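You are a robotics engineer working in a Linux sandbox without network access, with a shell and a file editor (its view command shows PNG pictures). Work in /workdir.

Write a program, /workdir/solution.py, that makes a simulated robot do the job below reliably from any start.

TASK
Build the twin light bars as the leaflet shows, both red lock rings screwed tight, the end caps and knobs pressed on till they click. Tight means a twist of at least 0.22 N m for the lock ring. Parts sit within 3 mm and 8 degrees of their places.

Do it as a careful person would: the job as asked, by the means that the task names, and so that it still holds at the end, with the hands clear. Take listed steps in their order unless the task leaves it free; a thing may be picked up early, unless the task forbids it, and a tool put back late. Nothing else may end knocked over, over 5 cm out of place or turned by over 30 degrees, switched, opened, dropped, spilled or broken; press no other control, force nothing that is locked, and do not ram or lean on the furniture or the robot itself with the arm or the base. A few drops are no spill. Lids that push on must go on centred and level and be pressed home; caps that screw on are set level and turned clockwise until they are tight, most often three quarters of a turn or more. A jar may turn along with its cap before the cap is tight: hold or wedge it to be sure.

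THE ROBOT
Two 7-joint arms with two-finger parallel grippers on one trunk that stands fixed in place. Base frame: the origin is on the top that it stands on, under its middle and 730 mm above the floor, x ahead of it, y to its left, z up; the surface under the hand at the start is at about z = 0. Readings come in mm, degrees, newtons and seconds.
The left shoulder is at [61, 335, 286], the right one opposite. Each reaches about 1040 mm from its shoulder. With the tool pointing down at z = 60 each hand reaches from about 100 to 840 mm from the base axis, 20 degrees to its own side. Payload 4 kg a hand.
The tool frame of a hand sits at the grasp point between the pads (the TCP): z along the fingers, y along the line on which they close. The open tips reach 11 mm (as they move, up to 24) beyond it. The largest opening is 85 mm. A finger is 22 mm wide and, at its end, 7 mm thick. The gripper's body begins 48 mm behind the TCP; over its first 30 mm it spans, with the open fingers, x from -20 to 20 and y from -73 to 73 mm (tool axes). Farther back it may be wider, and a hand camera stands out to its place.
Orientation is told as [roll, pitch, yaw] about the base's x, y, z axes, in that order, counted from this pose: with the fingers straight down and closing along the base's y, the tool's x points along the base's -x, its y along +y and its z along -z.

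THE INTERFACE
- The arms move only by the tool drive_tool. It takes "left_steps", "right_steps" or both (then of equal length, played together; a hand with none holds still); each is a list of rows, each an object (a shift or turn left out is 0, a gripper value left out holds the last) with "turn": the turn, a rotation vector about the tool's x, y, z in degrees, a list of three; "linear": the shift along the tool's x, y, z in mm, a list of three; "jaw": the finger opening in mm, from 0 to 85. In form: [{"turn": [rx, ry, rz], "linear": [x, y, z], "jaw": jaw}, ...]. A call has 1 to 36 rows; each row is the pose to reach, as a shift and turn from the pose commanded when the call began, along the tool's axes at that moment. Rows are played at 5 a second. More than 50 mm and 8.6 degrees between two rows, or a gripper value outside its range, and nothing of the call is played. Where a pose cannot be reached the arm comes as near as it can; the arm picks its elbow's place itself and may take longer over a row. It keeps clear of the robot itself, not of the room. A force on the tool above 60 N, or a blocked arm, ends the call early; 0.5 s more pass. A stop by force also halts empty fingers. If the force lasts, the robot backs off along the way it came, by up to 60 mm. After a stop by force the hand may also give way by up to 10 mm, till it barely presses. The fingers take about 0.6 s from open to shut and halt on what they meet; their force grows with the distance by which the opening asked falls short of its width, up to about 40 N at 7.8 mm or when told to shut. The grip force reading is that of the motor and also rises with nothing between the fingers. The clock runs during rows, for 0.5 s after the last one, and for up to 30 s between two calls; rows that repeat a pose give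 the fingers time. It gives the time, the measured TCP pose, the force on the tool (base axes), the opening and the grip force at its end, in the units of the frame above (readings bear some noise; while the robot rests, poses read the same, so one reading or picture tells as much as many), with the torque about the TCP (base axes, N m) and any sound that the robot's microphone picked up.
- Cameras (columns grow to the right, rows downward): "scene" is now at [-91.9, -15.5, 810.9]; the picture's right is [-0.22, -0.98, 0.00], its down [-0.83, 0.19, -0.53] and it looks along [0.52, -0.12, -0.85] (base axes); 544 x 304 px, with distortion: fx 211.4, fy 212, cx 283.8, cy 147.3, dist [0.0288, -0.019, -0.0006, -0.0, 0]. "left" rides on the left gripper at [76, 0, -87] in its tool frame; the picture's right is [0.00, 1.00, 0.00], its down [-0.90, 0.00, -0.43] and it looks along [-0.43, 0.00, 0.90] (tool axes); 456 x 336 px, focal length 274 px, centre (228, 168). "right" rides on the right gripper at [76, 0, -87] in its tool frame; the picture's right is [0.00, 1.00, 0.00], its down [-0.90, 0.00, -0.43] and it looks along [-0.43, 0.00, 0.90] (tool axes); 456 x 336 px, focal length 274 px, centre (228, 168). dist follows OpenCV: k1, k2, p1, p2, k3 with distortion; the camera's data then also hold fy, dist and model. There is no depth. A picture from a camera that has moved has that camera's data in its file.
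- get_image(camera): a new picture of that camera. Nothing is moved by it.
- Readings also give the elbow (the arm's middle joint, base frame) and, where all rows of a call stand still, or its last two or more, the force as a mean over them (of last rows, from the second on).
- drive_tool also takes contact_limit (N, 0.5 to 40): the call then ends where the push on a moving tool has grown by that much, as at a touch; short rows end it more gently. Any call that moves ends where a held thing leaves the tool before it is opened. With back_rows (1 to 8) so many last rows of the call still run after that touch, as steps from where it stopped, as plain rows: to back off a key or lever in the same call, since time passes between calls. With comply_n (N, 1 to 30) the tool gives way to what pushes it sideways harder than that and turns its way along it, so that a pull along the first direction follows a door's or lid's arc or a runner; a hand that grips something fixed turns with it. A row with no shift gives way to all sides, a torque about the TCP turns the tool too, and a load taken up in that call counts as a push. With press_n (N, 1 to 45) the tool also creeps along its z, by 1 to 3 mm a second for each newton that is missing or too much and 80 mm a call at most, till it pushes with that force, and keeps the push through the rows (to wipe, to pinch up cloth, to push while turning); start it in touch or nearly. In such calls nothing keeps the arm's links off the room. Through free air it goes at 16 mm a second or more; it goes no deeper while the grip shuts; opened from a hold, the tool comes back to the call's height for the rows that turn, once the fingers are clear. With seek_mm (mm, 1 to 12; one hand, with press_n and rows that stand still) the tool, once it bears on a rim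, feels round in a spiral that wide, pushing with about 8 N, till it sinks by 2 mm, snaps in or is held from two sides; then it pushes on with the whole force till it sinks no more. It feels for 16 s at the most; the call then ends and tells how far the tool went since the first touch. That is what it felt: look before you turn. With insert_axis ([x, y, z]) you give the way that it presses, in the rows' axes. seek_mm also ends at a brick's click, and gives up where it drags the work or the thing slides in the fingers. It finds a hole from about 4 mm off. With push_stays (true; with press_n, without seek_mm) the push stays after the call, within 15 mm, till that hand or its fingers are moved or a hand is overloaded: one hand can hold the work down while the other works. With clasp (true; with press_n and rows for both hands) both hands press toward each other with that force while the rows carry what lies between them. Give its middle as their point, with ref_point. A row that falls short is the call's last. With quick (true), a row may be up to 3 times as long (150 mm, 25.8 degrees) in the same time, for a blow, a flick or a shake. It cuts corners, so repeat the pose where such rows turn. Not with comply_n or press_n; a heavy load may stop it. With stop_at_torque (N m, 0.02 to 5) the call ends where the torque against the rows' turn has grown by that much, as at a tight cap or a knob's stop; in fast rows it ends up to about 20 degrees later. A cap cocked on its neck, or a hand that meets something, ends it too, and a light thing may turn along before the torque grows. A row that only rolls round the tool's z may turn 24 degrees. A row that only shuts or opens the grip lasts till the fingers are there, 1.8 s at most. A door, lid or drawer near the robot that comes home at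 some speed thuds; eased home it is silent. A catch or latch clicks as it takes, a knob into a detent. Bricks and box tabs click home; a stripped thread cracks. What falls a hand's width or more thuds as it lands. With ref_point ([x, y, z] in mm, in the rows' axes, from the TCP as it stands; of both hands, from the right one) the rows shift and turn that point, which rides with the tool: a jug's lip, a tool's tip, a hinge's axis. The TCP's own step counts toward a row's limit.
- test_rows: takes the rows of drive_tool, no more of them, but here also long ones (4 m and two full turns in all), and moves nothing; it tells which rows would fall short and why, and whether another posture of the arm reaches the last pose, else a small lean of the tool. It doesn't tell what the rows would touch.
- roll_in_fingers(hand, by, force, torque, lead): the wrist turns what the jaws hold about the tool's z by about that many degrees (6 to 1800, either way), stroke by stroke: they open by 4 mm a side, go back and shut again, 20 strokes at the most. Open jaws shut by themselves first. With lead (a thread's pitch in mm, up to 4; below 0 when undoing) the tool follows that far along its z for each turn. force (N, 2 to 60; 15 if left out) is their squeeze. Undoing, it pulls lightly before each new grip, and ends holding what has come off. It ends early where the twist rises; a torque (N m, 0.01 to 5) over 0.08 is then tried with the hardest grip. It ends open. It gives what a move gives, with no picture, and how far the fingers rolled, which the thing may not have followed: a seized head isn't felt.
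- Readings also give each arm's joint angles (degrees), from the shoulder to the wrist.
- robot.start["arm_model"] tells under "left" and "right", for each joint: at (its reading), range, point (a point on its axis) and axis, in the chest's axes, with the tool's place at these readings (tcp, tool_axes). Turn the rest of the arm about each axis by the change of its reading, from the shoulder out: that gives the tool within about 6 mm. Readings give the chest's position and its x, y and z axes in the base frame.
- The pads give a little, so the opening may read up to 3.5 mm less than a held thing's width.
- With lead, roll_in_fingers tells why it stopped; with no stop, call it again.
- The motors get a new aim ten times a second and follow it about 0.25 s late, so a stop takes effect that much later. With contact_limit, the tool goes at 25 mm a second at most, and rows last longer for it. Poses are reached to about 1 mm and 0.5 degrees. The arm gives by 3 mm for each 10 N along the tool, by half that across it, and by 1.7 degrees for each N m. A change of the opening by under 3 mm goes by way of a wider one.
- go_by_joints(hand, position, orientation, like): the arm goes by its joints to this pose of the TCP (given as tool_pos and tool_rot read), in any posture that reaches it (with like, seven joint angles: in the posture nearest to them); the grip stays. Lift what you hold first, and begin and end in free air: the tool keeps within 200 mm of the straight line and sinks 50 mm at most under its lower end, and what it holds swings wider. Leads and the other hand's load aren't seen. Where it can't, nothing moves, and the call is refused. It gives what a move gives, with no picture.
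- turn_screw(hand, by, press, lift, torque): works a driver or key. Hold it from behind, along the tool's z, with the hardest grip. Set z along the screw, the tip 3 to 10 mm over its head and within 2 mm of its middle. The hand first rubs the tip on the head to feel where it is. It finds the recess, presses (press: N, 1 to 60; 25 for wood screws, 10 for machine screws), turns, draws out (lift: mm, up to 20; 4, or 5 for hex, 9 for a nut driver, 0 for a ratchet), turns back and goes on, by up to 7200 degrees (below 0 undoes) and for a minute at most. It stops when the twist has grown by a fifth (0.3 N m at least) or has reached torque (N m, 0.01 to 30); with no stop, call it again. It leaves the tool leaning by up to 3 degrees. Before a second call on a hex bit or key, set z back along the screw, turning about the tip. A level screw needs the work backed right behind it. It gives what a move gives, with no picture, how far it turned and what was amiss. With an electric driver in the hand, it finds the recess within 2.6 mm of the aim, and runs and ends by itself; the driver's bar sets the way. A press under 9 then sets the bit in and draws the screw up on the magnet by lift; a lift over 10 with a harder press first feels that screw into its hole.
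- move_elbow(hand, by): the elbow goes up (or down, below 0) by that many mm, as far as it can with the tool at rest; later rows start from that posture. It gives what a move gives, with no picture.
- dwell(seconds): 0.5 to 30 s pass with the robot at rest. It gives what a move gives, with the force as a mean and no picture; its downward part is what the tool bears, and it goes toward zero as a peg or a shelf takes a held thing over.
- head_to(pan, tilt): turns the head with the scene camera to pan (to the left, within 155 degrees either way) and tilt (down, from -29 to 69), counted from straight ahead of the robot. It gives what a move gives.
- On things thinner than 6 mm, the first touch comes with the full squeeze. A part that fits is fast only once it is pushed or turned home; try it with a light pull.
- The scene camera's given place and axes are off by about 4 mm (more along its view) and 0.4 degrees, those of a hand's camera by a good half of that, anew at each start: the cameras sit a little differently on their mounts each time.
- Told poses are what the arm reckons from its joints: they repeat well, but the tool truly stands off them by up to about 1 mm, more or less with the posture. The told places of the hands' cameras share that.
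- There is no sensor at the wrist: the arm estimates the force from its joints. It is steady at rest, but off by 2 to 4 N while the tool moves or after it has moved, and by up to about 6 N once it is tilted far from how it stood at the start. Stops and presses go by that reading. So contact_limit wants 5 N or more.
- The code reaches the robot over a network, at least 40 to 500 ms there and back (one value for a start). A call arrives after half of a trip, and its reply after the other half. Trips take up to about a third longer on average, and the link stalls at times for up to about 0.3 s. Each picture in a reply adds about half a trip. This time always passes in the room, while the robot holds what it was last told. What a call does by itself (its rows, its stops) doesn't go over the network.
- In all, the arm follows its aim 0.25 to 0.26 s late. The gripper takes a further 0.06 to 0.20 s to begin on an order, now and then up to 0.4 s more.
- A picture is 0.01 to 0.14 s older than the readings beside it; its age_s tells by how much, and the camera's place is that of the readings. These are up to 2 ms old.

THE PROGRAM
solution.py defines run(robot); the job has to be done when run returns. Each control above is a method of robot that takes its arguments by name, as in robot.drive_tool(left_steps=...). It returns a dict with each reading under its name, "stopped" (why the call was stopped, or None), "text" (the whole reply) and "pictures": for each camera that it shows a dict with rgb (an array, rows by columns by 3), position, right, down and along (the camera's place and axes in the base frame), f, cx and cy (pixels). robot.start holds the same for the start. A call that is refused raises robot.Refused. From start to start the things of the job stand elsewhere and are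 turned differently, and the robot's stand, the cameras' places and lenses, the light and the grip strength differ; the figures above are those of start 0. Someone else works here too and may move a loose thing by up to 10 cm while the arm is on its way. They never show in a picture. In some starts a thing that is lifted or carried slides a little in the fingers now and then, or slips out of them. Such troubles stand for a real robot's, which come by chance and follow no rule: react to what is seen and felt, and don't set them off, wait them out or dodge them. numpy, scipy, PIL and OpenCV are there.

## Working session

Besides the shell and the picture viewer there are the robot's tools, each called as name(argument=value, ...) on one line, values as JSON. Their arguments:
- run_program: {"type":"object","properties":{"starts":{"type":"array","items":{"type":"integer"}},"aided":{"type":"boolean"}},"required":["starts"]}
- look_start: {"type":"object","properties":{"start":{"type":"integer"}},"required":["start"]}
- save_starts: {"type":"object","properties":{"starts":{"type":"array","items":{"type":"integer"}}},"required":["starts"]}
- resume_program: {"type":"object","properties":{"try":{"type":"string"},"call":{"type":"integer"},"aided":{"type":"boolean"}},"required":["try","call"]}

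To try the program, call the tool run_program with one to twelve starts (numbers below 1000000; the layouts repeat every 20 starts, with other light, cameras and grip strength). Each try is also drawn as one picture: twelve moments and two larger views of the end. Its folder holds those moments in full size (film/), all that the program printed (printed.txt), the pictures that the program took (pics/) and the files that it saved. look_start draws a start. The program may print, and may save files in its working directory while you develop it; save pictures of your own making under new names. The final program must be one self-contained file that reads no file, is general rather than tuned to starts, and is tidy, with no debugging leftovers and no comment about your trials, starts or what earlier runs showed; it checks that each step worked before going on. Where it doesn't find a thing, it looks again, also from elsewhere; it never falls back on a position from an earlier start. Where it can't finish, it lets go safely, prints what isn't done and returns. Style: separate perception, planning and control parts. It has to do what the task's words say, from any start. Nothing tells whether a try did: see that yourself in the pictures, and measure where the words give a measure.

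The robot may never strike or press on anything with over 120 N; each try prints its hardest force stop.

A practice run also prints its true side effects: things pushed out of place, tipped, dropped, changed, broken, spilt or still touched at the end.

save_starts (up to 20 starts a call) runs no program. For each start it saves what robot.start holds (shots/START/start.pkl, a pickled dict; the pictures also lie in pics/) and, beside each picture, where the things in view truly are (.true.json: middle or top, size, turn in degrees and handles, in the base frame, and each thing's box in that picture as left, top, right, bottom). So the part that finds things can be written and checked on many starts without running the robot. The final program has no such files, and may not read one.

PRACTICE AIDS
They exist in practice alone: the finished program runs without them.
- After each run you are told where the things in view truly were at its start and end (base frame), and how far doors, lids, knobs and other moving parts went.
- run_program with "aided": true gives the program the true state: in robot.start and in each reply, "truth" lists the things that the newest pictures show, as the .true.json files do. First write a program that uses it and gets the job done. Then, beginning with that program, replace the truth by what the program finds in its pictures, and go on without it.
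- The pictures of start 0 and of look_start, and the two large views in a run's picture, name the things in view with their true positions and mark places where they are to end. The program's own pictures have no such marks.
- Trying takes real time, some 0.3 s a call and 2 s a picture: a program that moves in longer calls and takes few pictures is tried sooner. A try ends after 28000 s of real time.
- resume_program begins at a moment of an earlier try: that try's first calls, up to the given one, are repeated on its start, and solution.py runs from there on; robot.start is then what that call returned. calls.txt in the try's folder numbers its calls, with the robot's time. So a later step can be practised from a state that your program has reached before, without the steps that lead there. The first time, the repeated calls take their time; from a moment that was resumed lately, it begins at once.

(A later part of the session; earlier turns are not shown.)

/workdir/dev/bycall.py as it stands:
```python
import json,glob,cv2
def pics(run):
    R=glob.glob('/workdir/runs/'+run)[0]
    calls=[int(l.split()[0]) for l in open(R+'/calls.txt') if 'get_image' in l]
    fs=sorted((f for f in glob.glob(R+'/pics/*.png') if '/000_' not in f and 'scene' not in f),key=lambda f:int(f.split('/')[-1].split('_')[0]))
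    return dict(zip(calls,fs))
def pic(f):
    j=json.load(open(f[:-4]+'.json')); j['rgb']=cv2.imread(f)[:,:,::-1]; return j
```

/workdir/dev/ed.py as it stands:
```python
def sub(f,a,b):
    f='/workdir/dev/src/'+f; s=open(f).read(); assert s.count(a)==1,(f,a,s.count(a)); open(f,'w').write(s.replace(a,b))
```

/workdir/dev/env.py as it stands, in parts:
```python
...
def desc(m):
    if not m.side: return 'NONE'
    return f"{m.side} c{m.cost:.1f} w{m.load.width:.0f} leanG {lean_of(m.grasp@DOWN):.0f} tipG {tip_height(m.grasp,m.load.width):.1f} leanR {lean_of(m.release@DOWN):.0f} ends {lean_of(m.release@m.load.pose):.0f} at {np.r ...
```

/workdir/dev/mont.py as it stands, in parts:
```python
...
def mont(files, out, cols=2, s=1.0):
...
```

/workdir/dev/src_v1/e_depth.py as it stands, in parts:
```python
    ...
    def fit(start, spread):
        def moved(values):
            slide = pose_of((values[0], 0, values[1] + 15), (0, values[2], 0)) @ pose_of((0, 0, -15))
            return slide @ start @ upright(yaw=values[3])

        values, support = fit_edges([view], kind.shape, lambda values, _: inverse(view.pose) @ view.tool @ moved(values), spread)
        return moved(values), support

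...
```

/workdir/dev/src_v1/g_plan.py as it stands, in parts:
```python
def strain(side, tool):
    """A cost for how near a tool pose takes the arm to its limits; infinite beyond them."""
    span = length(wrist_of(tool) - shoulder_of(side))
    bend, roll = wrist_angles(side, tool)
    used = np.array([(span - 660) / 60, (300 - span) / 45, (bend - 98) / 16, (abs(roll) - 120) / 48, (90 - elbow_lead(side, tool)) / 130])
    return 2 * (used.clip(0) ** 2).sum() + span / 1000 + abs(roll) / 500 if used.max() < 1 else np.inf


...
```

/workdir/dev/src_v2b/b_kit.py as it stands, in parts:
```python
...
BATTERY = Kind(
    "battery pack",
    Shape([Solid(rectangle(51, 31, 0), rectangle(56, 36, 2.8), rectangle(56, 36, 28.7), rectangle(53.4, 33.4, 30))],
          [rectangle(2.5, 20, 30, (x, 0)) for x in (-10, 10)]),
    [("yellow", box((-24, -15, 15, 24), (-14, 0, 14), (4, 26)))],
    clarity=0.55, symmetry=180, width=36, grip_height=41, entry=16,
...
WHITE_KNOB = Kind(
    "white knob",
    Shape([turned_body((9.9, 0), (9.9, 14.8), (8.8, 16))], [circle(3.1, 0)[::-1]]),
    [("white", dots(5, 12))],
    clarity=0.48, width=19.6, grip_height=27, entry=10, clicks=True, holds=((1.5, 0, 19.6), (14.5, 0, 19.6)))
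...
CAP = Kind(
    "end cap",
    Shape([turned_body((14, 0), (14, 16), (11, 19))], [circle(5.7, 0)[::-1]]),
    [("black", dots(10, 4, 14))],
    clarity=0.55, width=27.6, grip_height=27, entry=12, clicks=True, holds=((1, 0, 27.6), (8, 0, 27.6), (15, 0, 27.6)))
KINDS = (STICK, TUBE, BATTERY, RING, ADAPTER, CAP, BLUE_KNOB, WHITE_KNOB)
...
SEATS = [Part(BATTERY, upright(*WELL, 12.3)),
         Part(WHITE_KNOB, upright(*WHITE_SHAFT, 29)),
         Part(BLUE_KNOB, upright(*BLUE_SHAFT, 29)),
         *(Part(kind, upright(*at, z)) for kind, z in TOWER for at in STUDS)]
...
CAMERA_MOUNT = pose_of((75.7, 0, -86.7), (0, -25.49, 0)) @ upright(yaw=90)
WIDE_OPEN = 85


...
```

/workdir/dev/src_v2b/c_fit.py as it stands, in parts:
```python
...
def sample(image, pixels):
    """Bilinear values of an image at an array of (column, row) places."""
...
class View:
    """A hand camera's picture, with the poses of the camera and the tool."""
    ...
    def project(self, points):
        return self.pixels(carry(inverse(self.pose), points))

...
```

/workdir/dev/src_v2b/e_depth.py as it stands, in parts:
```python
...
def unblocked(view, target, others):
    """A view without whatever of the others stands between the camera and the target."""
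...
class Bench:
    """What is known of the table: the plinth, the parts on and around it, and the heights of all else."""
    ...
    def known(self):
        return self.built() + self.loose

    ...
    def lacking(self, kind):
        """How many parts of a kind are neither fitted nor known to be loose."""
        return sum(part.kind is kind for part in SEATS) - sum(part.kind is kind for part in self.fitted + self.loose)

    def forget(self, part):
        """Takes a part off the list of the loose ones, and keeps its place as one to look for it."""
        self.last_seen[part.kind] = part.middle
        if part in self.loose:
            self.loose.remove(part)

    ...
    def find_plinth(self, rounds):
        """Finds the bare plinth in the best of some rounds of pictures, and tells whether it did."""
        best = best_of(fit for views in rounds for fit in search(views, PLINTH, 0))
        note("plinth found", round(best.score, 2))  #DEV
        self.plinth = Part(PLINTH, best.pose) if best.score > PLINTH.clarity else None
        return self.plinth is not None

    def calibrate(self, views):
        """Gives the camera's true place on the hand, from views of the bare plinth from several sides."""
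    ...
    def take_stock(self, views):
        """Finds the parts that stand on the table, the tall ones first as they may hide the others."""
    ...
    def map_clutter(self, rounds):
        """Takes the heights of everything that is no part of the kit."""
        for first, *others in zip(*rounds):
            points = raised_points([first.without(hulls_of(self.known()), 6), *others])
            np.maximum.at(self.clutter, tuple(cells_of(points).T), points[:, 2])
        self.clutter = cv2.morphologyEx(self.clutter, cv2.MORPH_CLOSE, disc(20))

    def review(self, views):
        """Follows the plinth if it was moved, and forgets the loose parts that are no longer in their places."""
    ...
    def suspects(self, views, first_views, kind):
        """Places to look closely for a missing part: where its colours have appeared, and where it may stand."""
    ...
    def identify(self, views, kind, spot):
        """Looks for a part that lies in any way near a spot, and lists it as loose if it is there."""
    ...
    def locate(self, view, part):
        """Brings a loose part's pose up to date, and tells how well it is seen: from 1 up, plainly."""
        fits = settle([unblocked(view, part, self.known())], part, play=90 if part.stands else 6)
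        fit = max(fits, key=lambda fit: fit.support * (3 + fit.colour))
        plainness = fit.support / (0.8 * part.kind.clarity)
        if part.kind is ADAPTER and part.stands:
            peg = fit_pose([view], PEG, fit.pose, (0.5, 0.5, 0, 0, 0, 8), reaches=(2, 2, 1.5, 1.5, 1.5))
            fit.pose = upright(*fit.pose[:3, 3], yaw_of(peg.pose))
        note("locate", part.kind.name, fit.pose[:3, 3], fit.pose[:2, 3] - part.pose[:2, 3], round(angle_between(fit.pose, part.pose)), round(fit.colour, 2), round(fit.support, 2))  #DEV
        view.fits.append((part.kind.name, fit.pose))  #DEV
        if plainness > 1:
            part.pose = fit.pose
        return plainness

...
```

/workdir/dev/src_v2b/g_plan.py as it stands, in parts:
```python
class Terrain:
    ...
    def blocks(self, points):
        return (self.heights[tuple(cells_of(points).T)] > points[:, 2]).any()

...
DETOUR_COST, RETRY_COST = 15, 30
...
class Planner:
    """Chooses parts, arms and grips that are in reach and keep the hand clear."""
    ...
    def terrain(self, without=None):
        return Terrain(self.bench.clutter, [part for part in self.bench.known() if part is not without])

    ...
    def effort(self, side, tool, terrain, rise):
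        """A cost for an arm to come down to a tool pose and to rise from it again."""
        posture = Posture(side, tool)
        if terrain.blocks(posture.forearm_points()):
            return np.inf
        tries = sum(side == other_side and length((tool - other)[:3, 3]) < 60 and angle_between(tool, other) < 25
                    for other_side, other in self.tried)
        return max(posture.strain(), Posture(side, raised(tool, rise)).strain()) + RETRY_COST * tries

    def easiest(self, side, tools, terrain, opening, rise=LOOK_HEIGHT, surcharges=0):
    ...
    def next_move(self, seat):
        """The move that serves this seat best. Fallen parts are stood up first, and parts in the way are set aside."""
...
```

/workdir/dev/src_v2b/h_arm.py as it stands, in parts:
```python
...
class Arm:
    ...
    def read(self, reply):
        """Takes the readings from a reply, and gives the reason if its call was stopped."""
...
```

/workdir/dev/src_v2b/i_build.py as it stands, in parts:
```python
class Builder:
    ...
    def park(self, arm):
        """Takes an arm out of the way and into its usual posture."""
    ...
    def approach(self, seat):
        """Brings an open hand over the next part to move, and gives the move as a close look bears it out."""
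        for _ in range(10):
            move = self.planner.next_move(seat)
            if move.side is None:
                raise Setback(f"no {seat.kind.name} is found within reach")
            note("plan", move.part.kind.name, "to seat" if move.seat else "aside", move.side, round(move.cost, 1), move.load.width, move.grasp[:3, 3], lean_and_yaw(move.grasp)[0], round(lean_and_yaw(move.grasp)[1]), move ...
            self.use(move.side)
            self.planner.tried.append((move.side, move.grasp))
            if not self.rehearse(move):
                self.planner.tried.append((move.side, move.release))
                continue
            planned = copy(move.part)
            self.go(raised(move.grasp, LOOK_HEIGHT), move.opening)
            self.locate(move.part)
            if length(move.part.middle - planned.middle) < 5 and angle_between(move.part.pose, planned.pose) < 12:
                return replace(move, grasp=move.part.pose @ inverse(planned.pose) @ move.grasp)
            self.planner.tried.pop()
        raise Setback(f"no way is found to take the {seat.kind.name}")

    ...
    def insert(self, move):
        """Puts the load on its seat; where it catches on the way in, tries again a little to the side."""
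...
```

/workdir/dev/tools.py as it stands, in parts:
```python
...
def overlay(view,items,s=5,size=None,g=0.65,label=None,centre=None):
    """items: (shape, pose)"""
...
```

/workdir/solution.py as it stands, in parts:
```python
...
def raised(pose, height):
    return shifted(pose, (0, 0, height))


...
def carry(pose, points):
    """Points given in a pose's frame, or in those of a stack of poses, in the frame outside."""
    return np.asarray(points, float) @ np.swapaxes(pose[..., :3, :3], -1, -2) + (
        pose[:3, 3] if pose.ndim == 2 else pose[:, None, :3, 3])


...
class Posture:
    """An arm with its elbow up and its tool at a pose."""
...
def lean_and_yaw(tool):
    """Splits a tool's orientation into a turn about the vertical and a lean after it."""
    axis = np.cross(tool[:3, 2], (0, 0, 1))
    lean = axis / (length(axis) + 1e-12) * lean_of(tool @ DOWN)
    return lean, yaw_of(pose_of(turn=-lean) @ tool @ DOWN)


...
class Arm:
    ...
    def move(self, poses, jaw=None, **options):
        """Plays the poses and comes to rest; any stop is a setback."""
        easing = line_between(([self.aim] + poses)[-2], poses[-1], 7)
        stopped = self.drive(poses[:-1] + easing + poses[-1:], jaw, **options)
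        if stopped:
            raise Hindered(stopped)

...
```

```bash
cd /workdir/dev; for r in 026_start210 029_start304 028_start317; do awk '$1>104 && $1<215{printf "%s:%s ", $1,substr($4,1,3)}' ../runs/$r/calls.txt | sed 's/[0-9]*:dri /d/g; s/:get//g'; echo; done
cat >> bycall.py <<'E'
REPLAY='''
def mk(f,m=CAMERA_MOUNT,w=85):
    if isinstance(m,dict): m=m[f.split('_')[-1][:-4]]
    v=View(pic(f),m,w); v.fits=[]; v.number=-1; return v
def ubench(r):
    fs=list(pics(r).values()); b=Bench(); V=[mk(f) for f in fs[:42]]; b.find_plinth([V[k::3] for k in range(3)])
    m={'right':b.calibrate([mk(f) for f in fs[42:46]]),'left':b.calibrate([mk(f) for f in fs[46:50]])}
    V=[mk(f,m) for f in fs[:42]]; b.take_stock(V[::3]); b.map_clutter([V[k::3] for k in range(3)]); return b,m,V
'''
E
cat > /tmp/wk3.py <<'E'
import sys; sys.path.insert(0,'/workdir/dev')
from bycall import *
exec(open('/workdir/dev/env.py').read()); exec(REPLAY)
ims=[]
for r,k in (('026_start210',57),('029_start304',55)):
    note=lambda *a:None
    b,m,V=ubench(r); F=pics(r); note=print
    w=[p for p in b.loose if p.kind is WHITE_KNOB][0]; print(r,w.pose[:3,3],list(F)[k:k+2])
    for j in (k,k+1):
        v=mk(list(F.values())[j],m,35.6); print(v.tool[:3,3],b.locate(v,w)); u=unblocked(v,w,b.known())
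        print('shown',sample(u.clear,u.project(w.points)).mean())
        ims.append(overlay(v,[(WHITE_KNOB.shape,v.fits[-1][1])],1,None,g=1,label=r))
mont(ims,'/tmp/a.png',2)
E
python3 /tmp/wk3.py
```

```text
d106 dd109 110 d112:tes dd115 dd118 dd121 dd124 dddd129 d131:tes dd134 dd137 ddd141 d143 d145 d147 d149 d151 d153 dd156 d158 d160 d162 d164 d166 d168 dd171 d173 d175 d177 d179 180:tes d182 dd185 dd188 dd191 dddd196 d198:tes d200 dd203 dd206 dd209 dddd214 
d106 107:tes d109 dd112 dd115 dd118 dddd123 d125:tes dd128 dd131 ddd135 d137 d139 d141 d143 d145 d147 dd150 d152 d154 d156 d158 d160 d162 dd165 d167 d169 d171 d173 dd176:go_ d178 d180 d182 d184 d186 d188 d190 d192 193:tes d195 dd198 dd201 dd204 dddd209 d211:tes d213 d
d106 d108 d110:tes dd113 dd116 dd119 dd122 dddd127 d129:tes d131 dd134 d136 d138 d140 d142 d144 d146 dd149 d151 d153 d155 d157 d159 d161 dd164 dd167 d169 d171 d173 dd176:go_ d178 d180 d182 d184 dd187 d189 d191 d193 194:tes d196 dd199 dd202 dd205 dddd210 d212:go_ 213:tes d
026_start210 [255.44 290.84   0.  ] [134, 137]
locate white knob [253.92 290.97   0.  ] [-1.52  0.13] 0 0.95 0.5
[253.47 290.24  78.36] 1.3121236822130902
shown 1.0
locate white knob [260.77 303.24   0.  ] [ 6.85 12.27] 0 0.65 0.05
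[254.18 291.28  26.71] 0.12644050783824073
shown 1.0
029_start304 [243.85 182.     0.  ] [128, 131]
locate white knob [243.73 182.35   0.  ] [-0.12  0.35] 0 0.95 0.73
[245.87 181.72  74.7 ] 1.9033486723275697
shown 0.77333635
locate white knob [243.73 182.35   0.  ] [0. 0.] 0 1.0 0.0
[243.64 181.55  27.08] 0.0
shown 0.23100542
```

View /tmp/a.png

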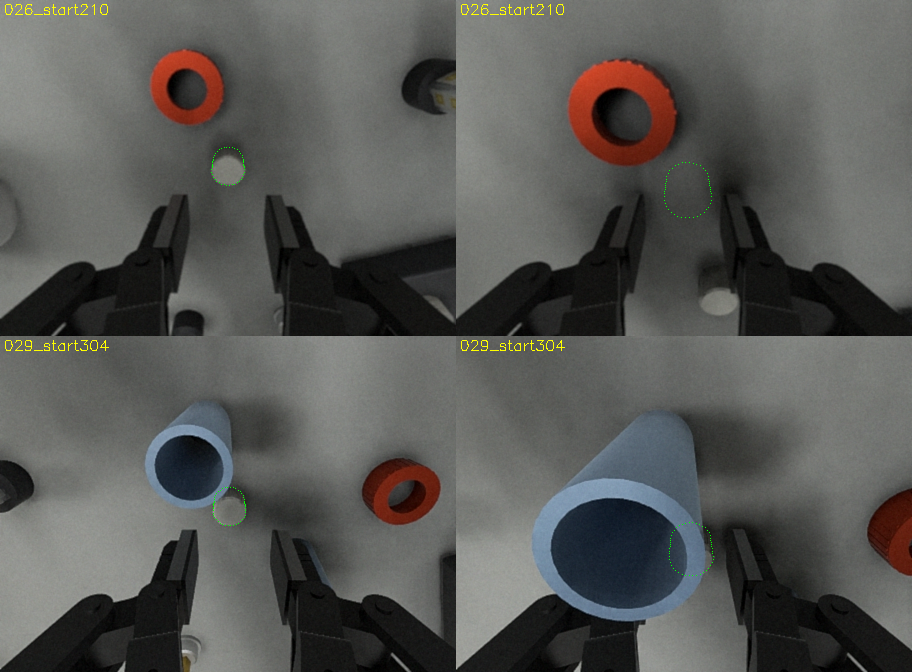

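```bash
cd /workdir/dev; grep -n "def pick" -A26 src/i_build.py; grep -n "def locate" -A6 src/i_build.py; grep -h -B3 "held" ../runs/02[57]*/notes.txt | grep -A3 "locate white" | grep held | awk '{print $NF}' | sort -n | head -20 | tr '\n' ' '
```

```text
153:    def pick(self, move):
154-        """Comes down around the part, notes how it sits between the fingers, and grips it."""
155-        arm, part, load = self.arm, move.part, copy(move.load)
156-        arm.slide(raised(move.grasp, LOOK_HEIGHT - 5))
157-        arm.slide(move.grasp, 5, contact_limit=12)
158-        self.locate(part, least=0.3)
159-        seen = inverse(arm.aim) @ part.pose
160-        offset = (seen - load.pose)[:3, 3]
161-        if part.stands and length(offset) > 5:
162-            raise Setback(f"the {part.kind.name} has moved")
163-        load.pose = shifted(load.pose, offset * (1, 0, 1))
164-        if part.kind is ADAPTER:
165-            load.pose = load.pose @ upright(yaw=wrapped(yaw_of(inverse(load.pose) @ seen), 90))
166-        self.bench.forget(part)
167-        arm.set_jaw(0)
168-        note("grip", offset, arm.opening, arm.joints)  #DEV
169-        if move.seat is None and arm.opening > 10:
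170-            load.width = min(load.width, arm.opening)  # a part that is pinched aslant may turn
171-        if not -3.6 < arm.opening - load.width < 2:
172-            arm.set_jaw(move.opening)
173-            raise Setback(f"the {part.kind.name} is not properly in the fingers")
174-        arm.load, self.way_back = load, replace(move, release=move.grasp)
175-
176-    def put_down(self, move):
177-        """Sets the load gently on the table, and looks how it has come to rest."""
178-        arm, goal = self.arm, Part(move.load.kind, move.release @ move.load.pose)
179-        self.go(raised(move.release, 2 * HOVER_GAP))
121:    def locate(self, part, least=1.0):
122-        """Looks at a loose part and brings its pose up to date; it is a setback if it has gone."""
123-        if self.bench.locate(self.arm.look(), part) < least:
124-            self.bench.forget(part)
125-            raise Setback(f"the {part.kind.name} is not where it was")
126-
127-    def rehearse(self, move):
-0.5] 0.36 0.56 0.71 0.72 0.74 0.76 0.77 0.77 0.81 0.83 0.84 0.84 0.85 0.85 0.88 0.9 0.9 
```

```bash
cd /workdir/dev; cp ../solution.py solution_run029.py; grep -n "if not self.rehearse" -B3 -A4 src/i_build.py; cat > /tmp/e.py <<'E'
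import sys; sys.path.insert(0,'/workdir/dev')
from ed import sub
sub('e_depth.py','''        plainness = fit.support / (0.8 * part.kind.clarity)
''','''        shaded = 0.5 if part.kind is WHITE_KNOB else 0.8  # in the hand's shadow, white is nearly the table's grey
        plainness = fit.support / (shaded * part.kind.clarity)
''')
sub('b_kit.py','''WIDE_OPEN = 85
''','''SIGHT_LINES = np.linspace([CAMERA_MOUNT[:3, 3]], [(0, -8, 15), (0, 8, 15)], 20).reshape(-1, 3)  # to between the pads
WIDE_OPEN = 85
''')
sub('g_plan.py','''        """A cost for an arm to come down to a tool pose and to rise from it again."""''',
'''        """A cost for an arm to come down to a tool pose, to see what it does there and to rise again."""''')
sub('g_plan.py','''        return max(posture.strain(), Posture(side, raised(tool, rise)).strain()) + RETRY_COST * tries
''','''        strain = max(posture.strain(), Posture(side, raised(tool, rise)).strain())
        return strain + RETRY_COST * tries + DETOUR_COST * terrain.blocks(carry(tool, SIGHT_LINES))
''')
sub('i_build.py','''                self.planner.tried.append((move.side, move.release))
                continue
''','''                self.planner.tried.append((move.side, move.release))
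                self.park(self.arm)
                continue
''')
E
python3 /tmp/e.py; ./mkfinal.sh
cat > /tmp/wk4.py <<'E'
import sys; sys.path.insert(0,'/workdir/dev')
from bycall import *
exec(open('/workdir/dev/env.py').read()); exec(REPLAY)
quiet=lambda *a:None
note=quiet; b,m,V=ubench('029_start304'); b.fitted=[SEATS[0]]; b.loose=[p for p in b.loose if p.kind is not BATTERY]
mv=Planner(b).next_move(SEATS[1]); print(desc(mv),lean_and_yaw(mv.grasp),'before',lean_and_yaw(mk(pics('029_start304')[131]).tool))
r='028_start318'; b,m,V=ubench(r); F=pics(r); note=print
b.fitted=[SEATS[0]]; b.loose=[p for p in b.loose if p.kind is not BATTERY]
print([(k.name,b.lacking(k)) for k in KINDS if b.lacking(k)])
w=[p for p in b.loose if p.kind is WHITE_KNOB][0]
print(b.locate(mk(F[129],m,35.6),w)); b.forget(w)
W=[mk(F[n],m) for n in F if 133<n<162]; b.review(W)
print([(k.name,b.lacking(k)) for k in KINDS if b.lacking(k)])
for k in KINDS:
    if b.lacking(k): b.suspects(W,V[1::3],k)
for ns,k,spot in (((181,183,189),CAP,(100,300,10)),((202,204,206,208),CAP,(25,145,10)),((213,215,217,219),WHITE_KNOB,(100,60,10))):
    print(ns); b.identify([mk(F[n],m) for n in ns],k,np.array(spot,float))
E
python3 /tmp/wk4.py
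```

```text
139-            note("plan", move.part.kind.name, "to seat" if move.seat else "aside", move.side, round(move.cost, 1), move.load.width, move.grasp[:3, 3], lean_and_yaw(move.grasp)[0], round(lean_and_yaw(move.grasp)[1]), move.release[:3, 3], lean_and_yaw(move.release)[0], round(lean_and_yaw(move.release)[1]), "ends at lean", round(lean_of(move.release @ move.load.pose)))  #DEV
140-            self.use(move.side)
141-            self.planner.tried.append((move.side, move.grasp))
142:            if not self.rehearse(move):
143-                self.planner.tried.append((move.side, move.release))
144-                continue
145-            planned = copy(move.part)
146-            self.go(raised(move.grasp, LOOK_HEIGHT), move.opening)
1870 ../solution.py
unused: []
long: []
right c4.6 w20 leanG 0 tipG 3.2 leanR 0 ends 0 at [389. -68.  29.] (array([ 0., -0.,  0.]), np.float64(-69.99999999999999)) before (array([-0.,  0.,  0.]), np.float64(-109.94981154079001))
[('end cap', 1)]
locate white knob [165.26 316.45   0.  ] [ 0.27 -1.2 ] 0 0.01 0.35
1.452887465129056
review plinth [ 0.45 -0.05] 0.59
[('end cap', 1), ('white knob', 1)]
suspects end cap [100   5 103] [338  -5  48] [100 292   8] [295 -10  53] [295 -10  53]
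suspects white knob [-55 135  26] [140  35   8] [282 -32  36] [165 318   8] [262 -39   8] [165 316  11] [295 -10  53]
(181, 183, 189)
marks -0.0 -7.2
identify end cap [ 92.38 283.89  11.91] lean 91 0.2 0.23 overlap 0.0 0.09
marks -0.0 -8.5
identify end cap [167.14 314.85   5.46] lean 40 0.35 0.33 overlap 0.0 0.2
(202, 204, 206, 208)
marks -0.0 -16.6
identify end cap [ 26.42 145.33   9.09] lean 2 0.81 0.98 overlap 0.0 0.81
(213, 215, 217, 219)
marks -0.0 -8.3
identify white knob [71.36 35.21 13.3 ] lean 41 0.13 0.78 overlap 0.0 0.11
marks -0.0 6.5
identify white knob [81.59 99.67 73.34] lean 91 0.38 0.69 overlap 0.0 0.31
marks -0.0 -16.6
identify white knob [143.67  56.78   7.25] lean 1 0.01 0.62 overlap 0.0 0.01
marks 2.0 -0.0
identify white knob [85.24 19.17 28.26] lean 90 0.28 0.88 overlap 0.0 0.26
```

```bash
cd /workdir && wc -l solution.py && md5sum solution.py && python -m pyflakes solution.py; head -40 solution.py
```

```text
1870 solution.py
f8cd59419943f984ec368791538cdcb4  solution.py
"""Builds the twin light bars: finds the kit, then fits its parts in the leaflet's order.

The file has four parts: the shapes of the kit and the hand, perception, planning
and control. Lengths are in mm, angles in degrees, and poses are 4x4 matrices.
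"""
from contextlib import suppress
from copy import copy
from dataclasses import dataclass, replace
from functools import lru_cache, partial
from itertools import combinations, product

import cv2
import numpy as np
from scipy import ndimage
from scipy.spatial.transform import Rotation

# =============================================================================
# Shapes
# =============================================================================


def pose_of(position=(0, 0, 0), turn=(0, 0, 0)):
    """The pose at a position, turned by a rotation vector."""
    pose = np.eye(4)
    pose[:3, :3] = cv2.Rodrigues(np.radians(np.asarray(turn, float)))[0]
    pose[:3, 3] = position
    return pose


def upright(x=0.0, y=0.0, z=0.0, yaw=0.0):
    return pose_of((x, y, z), (0, 0, yaw))


def shifted(pose, shift):
    return pose_of(shift) @ pose


def raised(pose, height):
    return shifted(pose, (0, 0, height))
python3.13: No module named pyflakes
```

run_program(starts=[404,406,417,418,408,409,410])

```text
start 404: the program ran to its end; ended at 1054 s after 481 calls; force stops 0; side effects: none; picture: runs/030_start404/film.png
truly, at the start (base frame, mm): light bar plinth middle [414.0, -41.0, 24.0], turned -91.0 degrees; foot adapter middle [162.0, 65.0, 13.0], turned -178.0 degrees; light stick middle [120.0, 243.0, 54.0], turned 3.0 degrees; diffuser tube middle [248.0, 232.0, 39.0], turned 28.0 degrees; light stick middle [558.0, 256.0, 54.0], turned 115.0 degrees; diffuser tube middle [273.0, 126.0, 39.0], turned -86.0 degrees; foot adapter middle [458.0, -273.0, 13.0], turned 106.0 degrees; light stick middle [163.0, -147.0, 54.0], turned -177.0 degrees; diffuser tube middle [139.0, -219.0, 39.0], turned -139.0 degrees; light stick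 middle [363.0, -266.0, 54.0], turned 161.0 degrees; diffuser tube middle [262.0, -94.0, 39.0], turned 156.0 degrees; battery pack middle [287.0, 27.0, 15.0], turned 0.0 degrees; lock ring middle [345.0, 155.0, 8.0], turned 102.0 degrees; end cap middle [438.0, 146.0, 10.0], turned 102.0 degrees; blue knob middle [408.0, 246.0, 8.0], turned -30.0 degrees; lock ring middle [269.0, -355.0, 8.0], turned 115.0 degrees
truly, at the end (base frame, mm): light bar plinth middle [414.0, -41.0, 24.0], turned -91.0 degrees; light stick middle [413.0, -135.0, 204.0], turned 0.0 degrees; diffuser tube middle [412.0, -135.0, 205.0], turned -12.0 degrees; light stick middle [415.0, 54.0, 108.0], turned 89.0 degrees; diffuser tube middle [415.0, 54.0, 109.0], turned -107.0 degrees; light stick middle [415.0, 54.0, 204.0], turned -91.0 degrees; diffuser tube middle [415.0, 55.0, 205.0], turned -180.0 degrees; light stick middle [413.0, -135.0, 108.0], turned -2.0 degrees; diffuser tube middle [413.0, -135.0, 109.0], turned 96.0 degrees; battery pack middle [431.0, -41.0, 27.0], turned -91.0 degrees; lock ring middle [415.0, 54.0, 39.0], turned 76.0 degrees; end cap middle [415.0, 54.0, 256.0], turned 100.0 degrees; blue knob middle [389.0, -12.0, 37.0], turned -39.0 degrees; lock ring middle [412.0, -136.0, 39.0], turned 141.0 degrees; end cap middle [413.0, -135.0, 256.0], turned 119.0 degrees; white knob middle [388.0, -68.0, 37.0], turned -148.0 degrees
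Setback: the foot adapter is not where it was.
The twin light bars are built.

start 406: the program ran to its end; ended at 1013 s after 460 calls; force stops 0; side effects: none; picture: runs/030_start406/film.png
truly, at the start (base frame, mm): light bar plinth middle [263.0, -36.0, 24.0], turned -79.0 degrees; foot adapter middle [369.0, -72.0, 13.0], turned 27.0 degrees; light stick middle [243.0, 177.0, 54.0], turned -65.0 degrees; diffuser tube middle [435.0, 264.0, 39.0], turned 75.0 degrees; light stick middle [215.0, 278.0, 54.0], turned -143.0 degrees; diffuser tube middle [148.0, 46.0, 39.0], turned 81.0 degrees; foot adapter middle [442.0, -250.0, 13.0], turned 76.0 degrees; light stick middle [391.0, 37.0, 54.0], turned 69.0 degrees; diffuser tube middle [385.0, -166.0, 39.0], turned -25.0 degrees; light stick middle [135.0, -113.0, 54.0], turned 89.0 degrees; diffuser tube middle [252.0, -362.0, 39.0], turned 120.0 degrees; battery pack middle [43.0, -213.0, 15.0], turned 96.0 degrees; lock ring middle [112.0, 192.0, 8.0], turned 161.0 degrees; end cap middle [418.0, 129.0, 10.0], turned 160.0 degrees; blue knob middle [448.0, 24.0, 8.0], turned 89.0 degrees; lock ring middle [154.0, -175.0, 8.0], turned 86.0 degrees
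truly, at the end (base frame, mm): light bar plinth middle [263.0, -36.0, 24.0], turned -79.0 degrees; light stick middle [245.0, 57.0, 108.0], turned 11.0 degrees; diffuser tube middle [245.0, 57.0, 205.0], turned 26.0 degrees; diffuser tube middle [244.0, 57.0, 109.0], turned 62.0 degrees; light stick middle [244.0, 57.0, 204.0], turned 101.0 degrees; diffuser tube middle [282.0, -128.0, 109.0], turned -33.0 degrees; diffuser tube middle [282.0, -129.0, 205.0], turned 142.0 degrees; battery pack middle [280.0, -32.0, 27.0], turned 102.0 degrees; lock ring middle [244.0, 58.0, 39.0], turned 155.0 degrees; end cap middle [244.0, 57.0, 256.0], turned 170.0 degrees; blue knob middle [233.0, -13.0, 37.0], turned -120.0 degrees; lock ring middle [281.0, -129.0, 39.0], turned 130.0 degrees; end cap middle [282.0, -129.0, 256.0], turned -156.0 degrees; white knob middle [244.0, -68.0, 37.0], turned -154.0 degrees; side grip middle [440.0, 438.0, 45.0], turned -90.0 degrees; side grip middle [440.0, 500.0, 45.0], turned -90.0 degrees
The twin light bars are built.

start 417: the program ran to its end; ended at 897 s after 425 calls; force stops 0; side effects: none; picture: runs/030_start417/film.png
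truly, at the start (base frame, mm): light bar plinth middle [333.0, 58.0, 24.0], turned 89.0 degrees; foot adapter middle [336.0, 362.0, 13.0], turned 167.0 degrees; light stick middle [475.0, 53.0, 54.0], turned -38.0 degrees; diffuser tube middle [162.0, 342.0, 39.0], turned 56.0 degrees; light stick middle [420.0, 73.0, 54.0], turned 149.0 degrees; diffuser tube middle [470.0, 196.0, 39.0], turned -21.0 degrees; foot adapter middle [224.0, -57.0, 13.0], turned 169.0 degrees; light stick middle [395.0, -123.0, 54.0], turned -177.0 degrees; diffuser tube middle [270.0, -142.0, 39.0], turned 85.0 degrees; light stick middle [219.0, -179.0, 54.0], turned 101.0 degrees; diffuser tube middle [301.0, -207.0, 39.0], turned -142.0 degrees; battery pack middle [217.0, 111.0, 15.0], turned -141.0 degrees; lock ring middle [261.0, 236.0, 8.0], turned 54.0 degrees; end cap middle [410.0, 256.0, 10.0], turned -177.0 degrees; blue knob middle [149.0, 76.0, 8.0], turned 5.0 degrees; lock ring middle [428.0, -12.0, 8.0], turned 76.0 degrees
truly, at the end (base frame, mm): light bar plinth middle [333.0, 58.0, 24.0], turned 89.0 degrees; light stick middle [330.0, -37.0, 204.0], turned -91.0 degrees; diffuser tube middle [335.0, 152.0, 205.0], turned -16.0 degrees; light stick middle [336.0, 153.0, 108.0], turned 178.0 degrees; diffuser tube middle [336.0, 152.0, 109.0], turned -33.0 degrees; light stick middle [331.0, -37.0, 108.0], turned -91.0 degrees; diffuser tube middle [330.0, -38.0, 109.0], turned 134.0 degrees; light stick middle [336.0, 152.0, 204.0], turned 179.0 degrees; diffuser tube middle [330.0, -37.0, 205.0], turned -123.0 degrees; battery pack middle [317.0, 58.0, 27.0], turned -92.0 degrees; lock ring middle [336.0, 153.0, 39.0], turned 26.0 degrees; end cap middle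 [336.0, 152.0, 256.0], turned 162.0 degrees; blue knob middle [358.0, 29.0, 37.0], turned -87.0 degrees; lock ring middle [331.0, -37.0, 39.0], turned 79.0 degrees; end cap middle [330.0, -37.0, 256.0], turned -150.0 degrees; white knob middle [359.0, 85.0, 37.0], turned -82.0 degrees
The twin light bars are built.

start 418: the program ran to its end; ended at 1482 s after 569 calls; force stops 0; side effects: none; picture: runs/030_start418/film.png
truly, at the start (base frame, mm): light bar plinth middle [295.0, -10.0, 24.0], turned -90.0 degrees; foot adapter middle [203.0, -57.0, 13.0], turned 174.0 degrees; light stick middle [97.0, 110.0, 54.0], turned -16.0 degrees; diffuser tube middle [318.0, 203.0, 39.0], turned 80.0 degrees; light stick middle [390.0, 231.0, 54.0], turned -10.0 degrees; diffuser tube middle [469.0, 203.0, 39.0], turned -180.0 degrees; foot adapter middle [400.0, -194.0, 13.0], turned -36.0 degrees; light stick middle [383.0, -88.0, 54.0], turned -113.0 degrees; diffuser tube middle [153.0, -144.0, 39.0], turned 48.0 degrees; light stick middle [200.0, 35.0, 54.0], turned 96.0 degrees; diffuser tube middle [108.0, 27.0, 39.0], turned 11.0 degrees; battery pack middle [70.0, -71.0, 15.0], turned 95.0 degrees; lock ring middle [153.0, 183.0, 8.0], turned -69.0 degrees; end cap middle [25.0, 145.0, 10.0], turned -89.0 degrees; blue knob middle [221.0, 155.0, 8.0], turned 67.0 degrees; lock ring middle [349.0, -268.0, 8.0], turned 180.0 degrees
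truly, at the end (base frame, mm): light bar plinth middle [295.0, -10.0, 24.0], turned -90.0 degrees; foot adapter middle [296.0, 85.0, 53.0], turned -179.0 degrees; diffuser tube middle [295.0, 85.0, 109.0], turned 81.0 degrees; light stick middle [295.0, -105.0, 204.0], turned -90.0 degrees; diffuser tube middle [295.0, 86.0, 205.0], turned 130.0 degrees; light stick middle [295.0, -105.0, 108.0], turned 180.0 degrees; diffuser tube middle [294.0, -105.0, 109.0], turned 68.0 degrees; light stick middle [295.0, 85.0, 108.0], turned -180.0 degrees; diffuser tube middle [295.0, -104.0, 205.0], turned 0.0 degrees; battery pack middle [312.0, -10.0, 27.0], turned 90.0 degrees; lock ring middle [295.0, 85.0, 39.0], turned -104.0 degrees; end cap middle [295.0, -105.0, 256.0], turned -147.0 degrees; blue knob middle [270.0, 18.0, 37.0], turned 167.0 degrees; lock ring middle [295.0, -105.0, 39.0], turned -166.0 degrees; end cap middle [295.0, 86.0, 256.0], turned 4.0 degrees; white knob middle [270.0, -38.0, 37.0], turned -65.0 degrees
Setback: the white knob is not where it was.
Setback: no end cap is found within reach.
The twin light bars are built.

start 408: the program ran to its end; ended at 1004 s after 432 calls; force stops 0; side effects: none; picture: runs/030_start408/film.png
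truly, at the start (base frame, mm): light bar plinth middle [345.0, -10.0, 24.0], turned -90.0 degrees; foot adapter middle [382.0, 173.0, 13.0], turned 109.0 degrees; light stick middle [59.0, 190.0, 54.0], turned 173.0 degrees; diffuser tube middle [178.0, 299.0, 39.0], turned 97.0 degrees; light stick middle [248.0, 175.0, 54.0], turned -166.0 degrees; diffuser tube middle [463.0, -26.0, 39.0], turned 47.0 degrees; foot adapter middle [258.0, -27.0, 13.0], turned 39.0 degrees; light stick middle [108.0, -153.0, 54.0], turned 13.0 degrees; diffuser tube middle [352.0, -247.0, 39.0], turned 111.0 degrees; light stick middle [299.0, -298.0, 54.0], turned -90.0 degrees; diffuser tube middle [437.0, -92.0, 39.0], turned 38.0 degrees; battery pack middle [209.0, 56.0, 15.0], turned 135.0 degrees; lock ring middle [449.0, 124.0, 8.0], turned -7.0 degrees; end cap middle [254.0, -98.0, 10.0], turned -162.0 degrees; blue knob middle [199.0, -25.0, 8.0], turned -9.0 degrees; lock ring middle [412.0, -193.0, 8.0], turned -77.0 degrees
truly, at the end (base frame, mm): light bar plinth middle [344.0, -10.0, 24.0], turned -90.0 degrees; diffuser tube middle [344.0, -105.0, 205.0], turned -162.0 degrees; light stick middle [345.0, 85.0, 108.0], turned -180.0 degrees; diffuser tube middle [345.0, 86.0, 109.0], turned 46.0 degrees; light stick middle [344.0, -105.0, 108.0], turned 0.0 degrees; diffuser tube middle [345.0, 86.0, 205.0], turned 151.0 degrees; light stick middle [344.0, -105.0, 204.0], turned -91.0 degrees; diffuser tube middle [344.0, -104.0, 109.0], turned 49.0 degrees; battery pack middle [361.0, -10.0, 27.0], turned 90.0 degrees; lock ring middle [345.0, 85.0, 39.0], turned -34.0 degrees; end cap middle [344.0, -105.0, 256.0], turned -12.0 degrees; blue knob middle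 [320.0, 18.0, 37.0], turned 22.0 degrees; lock ring middle [344.0, -105.0, 39.0], turned -75.0 degrees; end cap middle [345.0, 85.0, 256.0], turned -18.0 degrees; white knob middle [319.0, -38.0, 37.0], turned 98.0 degrees; side grip middle [490.0, 500.0, 45.0], turned -90.0 degrees
The twin light bars are built.

start 409: the program ran to its end; ended at 1242 s after 566 calls; force stops 0; side effects: none; picture: runs/030_start409/film.png
truly, at the start (base frame, mm): light bar plinth middle [295.0, 40.0, 24.0], turned -90.0 degrees; foot adapter middle [237.0, 210.0, 13.0], turned 37.0 degrees; light stick middle [423.0, 91.0, 54.0], turned -27.0 degrees; diffuser tube middle [160.0, 20.0, 39.0], turned 154.0 degrees; light stick middle [201.0, 157.0, 54.0], turned -57.0 degrees; diffuser tube middle [225.0, 334.0, 39.0], turned 58.0 degrees; foot adapter middle [131.0, -121.0, 13.0], turned -174.0 degrees; light stick middle [416.0, 10.0, 54.0], turned -17.0 degrees; diffuser tube middle [378.0, -231.0, 39.0], turned 40.0 degrees; light stick middle [372.0, 61.0, 54.0], turned 178.0 degrees; diffuser tube middle [432.0, -291.0, 39.0], turned -32.0 degrees; battery pack middle [292.0, -177.0, 15.0], turned 46.0 degrees; lock ring middle [295.0, 248.0, 8.0], turned -91.0 degrees; end cap middle [409.0, 157.0, 10.0], turned -79.0 degrees; blue knob middle [183.0, 73.0, 8.0], turned 81.0 degrees; lock ring middle [179.0, -295.0, 8.0], turned 7.0 degrees
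truly, at the end (base frame, mm): light bar plinth middle [295.0, 40.0, 24.0], turned -90.0 degrees; light stick middle [295.0, -55.0, 204.0], turned -91.0 degrees; diffuser tube middle [296.0, 134.0, 109.0], turned 143.0 degrees; light stick middle [296.0, 134.0, 108.0], turned 0.0 degrees; diffuser tube middle [295.0, -56.0, 205.0], turned -67.0 degrees; light stick middle [295.0, -55.0, 108.0], turned 0.0 degrees; diffuser tube middle [295.0, -55.0, 109.0], turned 70.0 degrees; light stick middle [296.0, 134.0, 204.0], turned -91.0 degrees; diffuser tube middle [296.0, 134.0, 205.0], turned 17.0 degrees; battery pack middle [312.0, 40.0, 27.0], turned -90.0 degrees; lock ring middle [295.0, 135.0, 39.0], turned -120.0 degrees; end cap middle [295.0, -55.0, 256.0], turned -110.0 degrees; blue knob middle [270.0, 68.0, 37.0], turned 2.0 degrees; lock ring middle [295.0, -55.0, 39.0], turned -37.0 degrees; end cap middle [296.0, 134.0, 256.0], turned -132.0 degrees; white knob middle [270.0, 12.0, 37.0], turned 75.0 degrees
Setback: the blue knob slipped out of the fingers.
Setback: the blue knob slipped out of the fingers.
The twin light bars are built.

start 410: the program ran to its end; ended at 1098 s after 426 calls; force stops 0; side effects: none; picture: runs/030_start410/film.png
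truly, at the start (base frame, mm): light bar plinth middle [348.0, 51.0, 24.0], turned -92.0 degrees; foot adapter middle [254.0, 133.0, 13.0], turned -114.0 degrees; light stick middle [379.0, 298.0, 54.0], turned 100.0 degrees; diffuser tube middle [448.0, 261.0, 39.0], turned 22.0 degrees; light stick middle [461.0, 202.0, 54.0], turned -6.0 degrees; diffuser tube middle [476.0, 62.0, 39.0], turned -27.0 degrees; foot adapter middle [455.0, -100.0, 13.0], turned 72.0 degrees; light stick middle [138.0, 63.0, 54.0], turned -51.0 degrees; diffuser tube middle [336.0, -264.0, 39.0], turned -3.0 degrees; light stick middle [477.0, -18.0, 54.0], turned -177.0 degrees; diffuser tube middle [248.0, -9.0, 39.0], turned 2.0 degrees; battery pack middle [209.0, -186.0, 15.0], turned 124.0 degrees; lock ring middle [251.0, 343.0, 8.0], turned 166.0 degrees; end cap middle [168.0, 155.0, 10.0], turned 72.0 degrees; blue knob middle [191.0, 18.0, 8.0], turned -160.0 degrees; lock ring middle [395.0, -258.0, 8.0], turned 70.0 degrees
truly, at the end (base frame, mm): light bar plinth middle [348.0, 51.0, 24.0], turned -92.0 degrees; light stick middle [351.0, 146.0, 204.0], turned 88.0 degrees; diffuser tube middle [351.0, 146.0, 109.0], turned 1.0 degrees; light stick middle [351.0, 146.0, 108.0], turned -2.0 degrees; diffuser tube middle [351.0, 146.0, 205.0], turned -28.0 degrees; light stick middle [344.0, -43.0, 204.0], turned -2.0 degrees; diffuser tube middle [345.0, -43.0, 205.0], turned 35.0 degrees; light stick middle [345.0, -43.0, 108.0], turned -91.0 degrees; diffuser tube middle [344.0, -43.0, 109.0], turned -10.0 degrees; battery pack middle [365.0, 51.0, 27.0], turned 88.0 degrees; lock ring middle [345.0, -44.0, 39.0], turned 79.0 degrees; end cap middle [344.0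, -43.0, 256.0], turned 40.0 degrees; blue knob middle [324.0, 80.0, 37.0], turned 177.0 degrees; lock ring middle [351.0, 146.0, 39.0], turned 103.0 degrees; end cap middle [351.0, 146.0, 256.0], turned 156.0 degrees; white knob middle [322.0, 24.0, 37.0], turned 110.0 degrees
The twin light bars are built.
```

```bash
cd /workdir && md5sum solution.py && ls runs | tail -8 && for d in runs/030_*; do echo $d; cat $d/printed.txt; done; ls runs/030_start418
```

```text
f8cd59419943f984ec368791538cdcb4  solution.py
029_start315
030_start404
030_start406
030_start408
030_start409
030_start410
030_start417
030_start418
runs/030_start404
Setback: the foot adapter is not where it was.
The twin light bars are built.
runs/030_start406
The twin light bars are built.
runs/030_start408
The twin light bars are built.
runs/030_start409
Setback: the blue knob slipped out of the fingers.
Setback: the blue knob slipped out of the fingers.
The twin light bars are built.
runs/030_start410
The twin light bars are built.
runs/030_start417
The twin light bars are built.
runs/030_start418
Setback: the white knob is not where it was.
Setback: no end cap is found within reach.
The twin light bars are built.
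calls.txt
film
film.png
pics
printed.txt
solution.py
```

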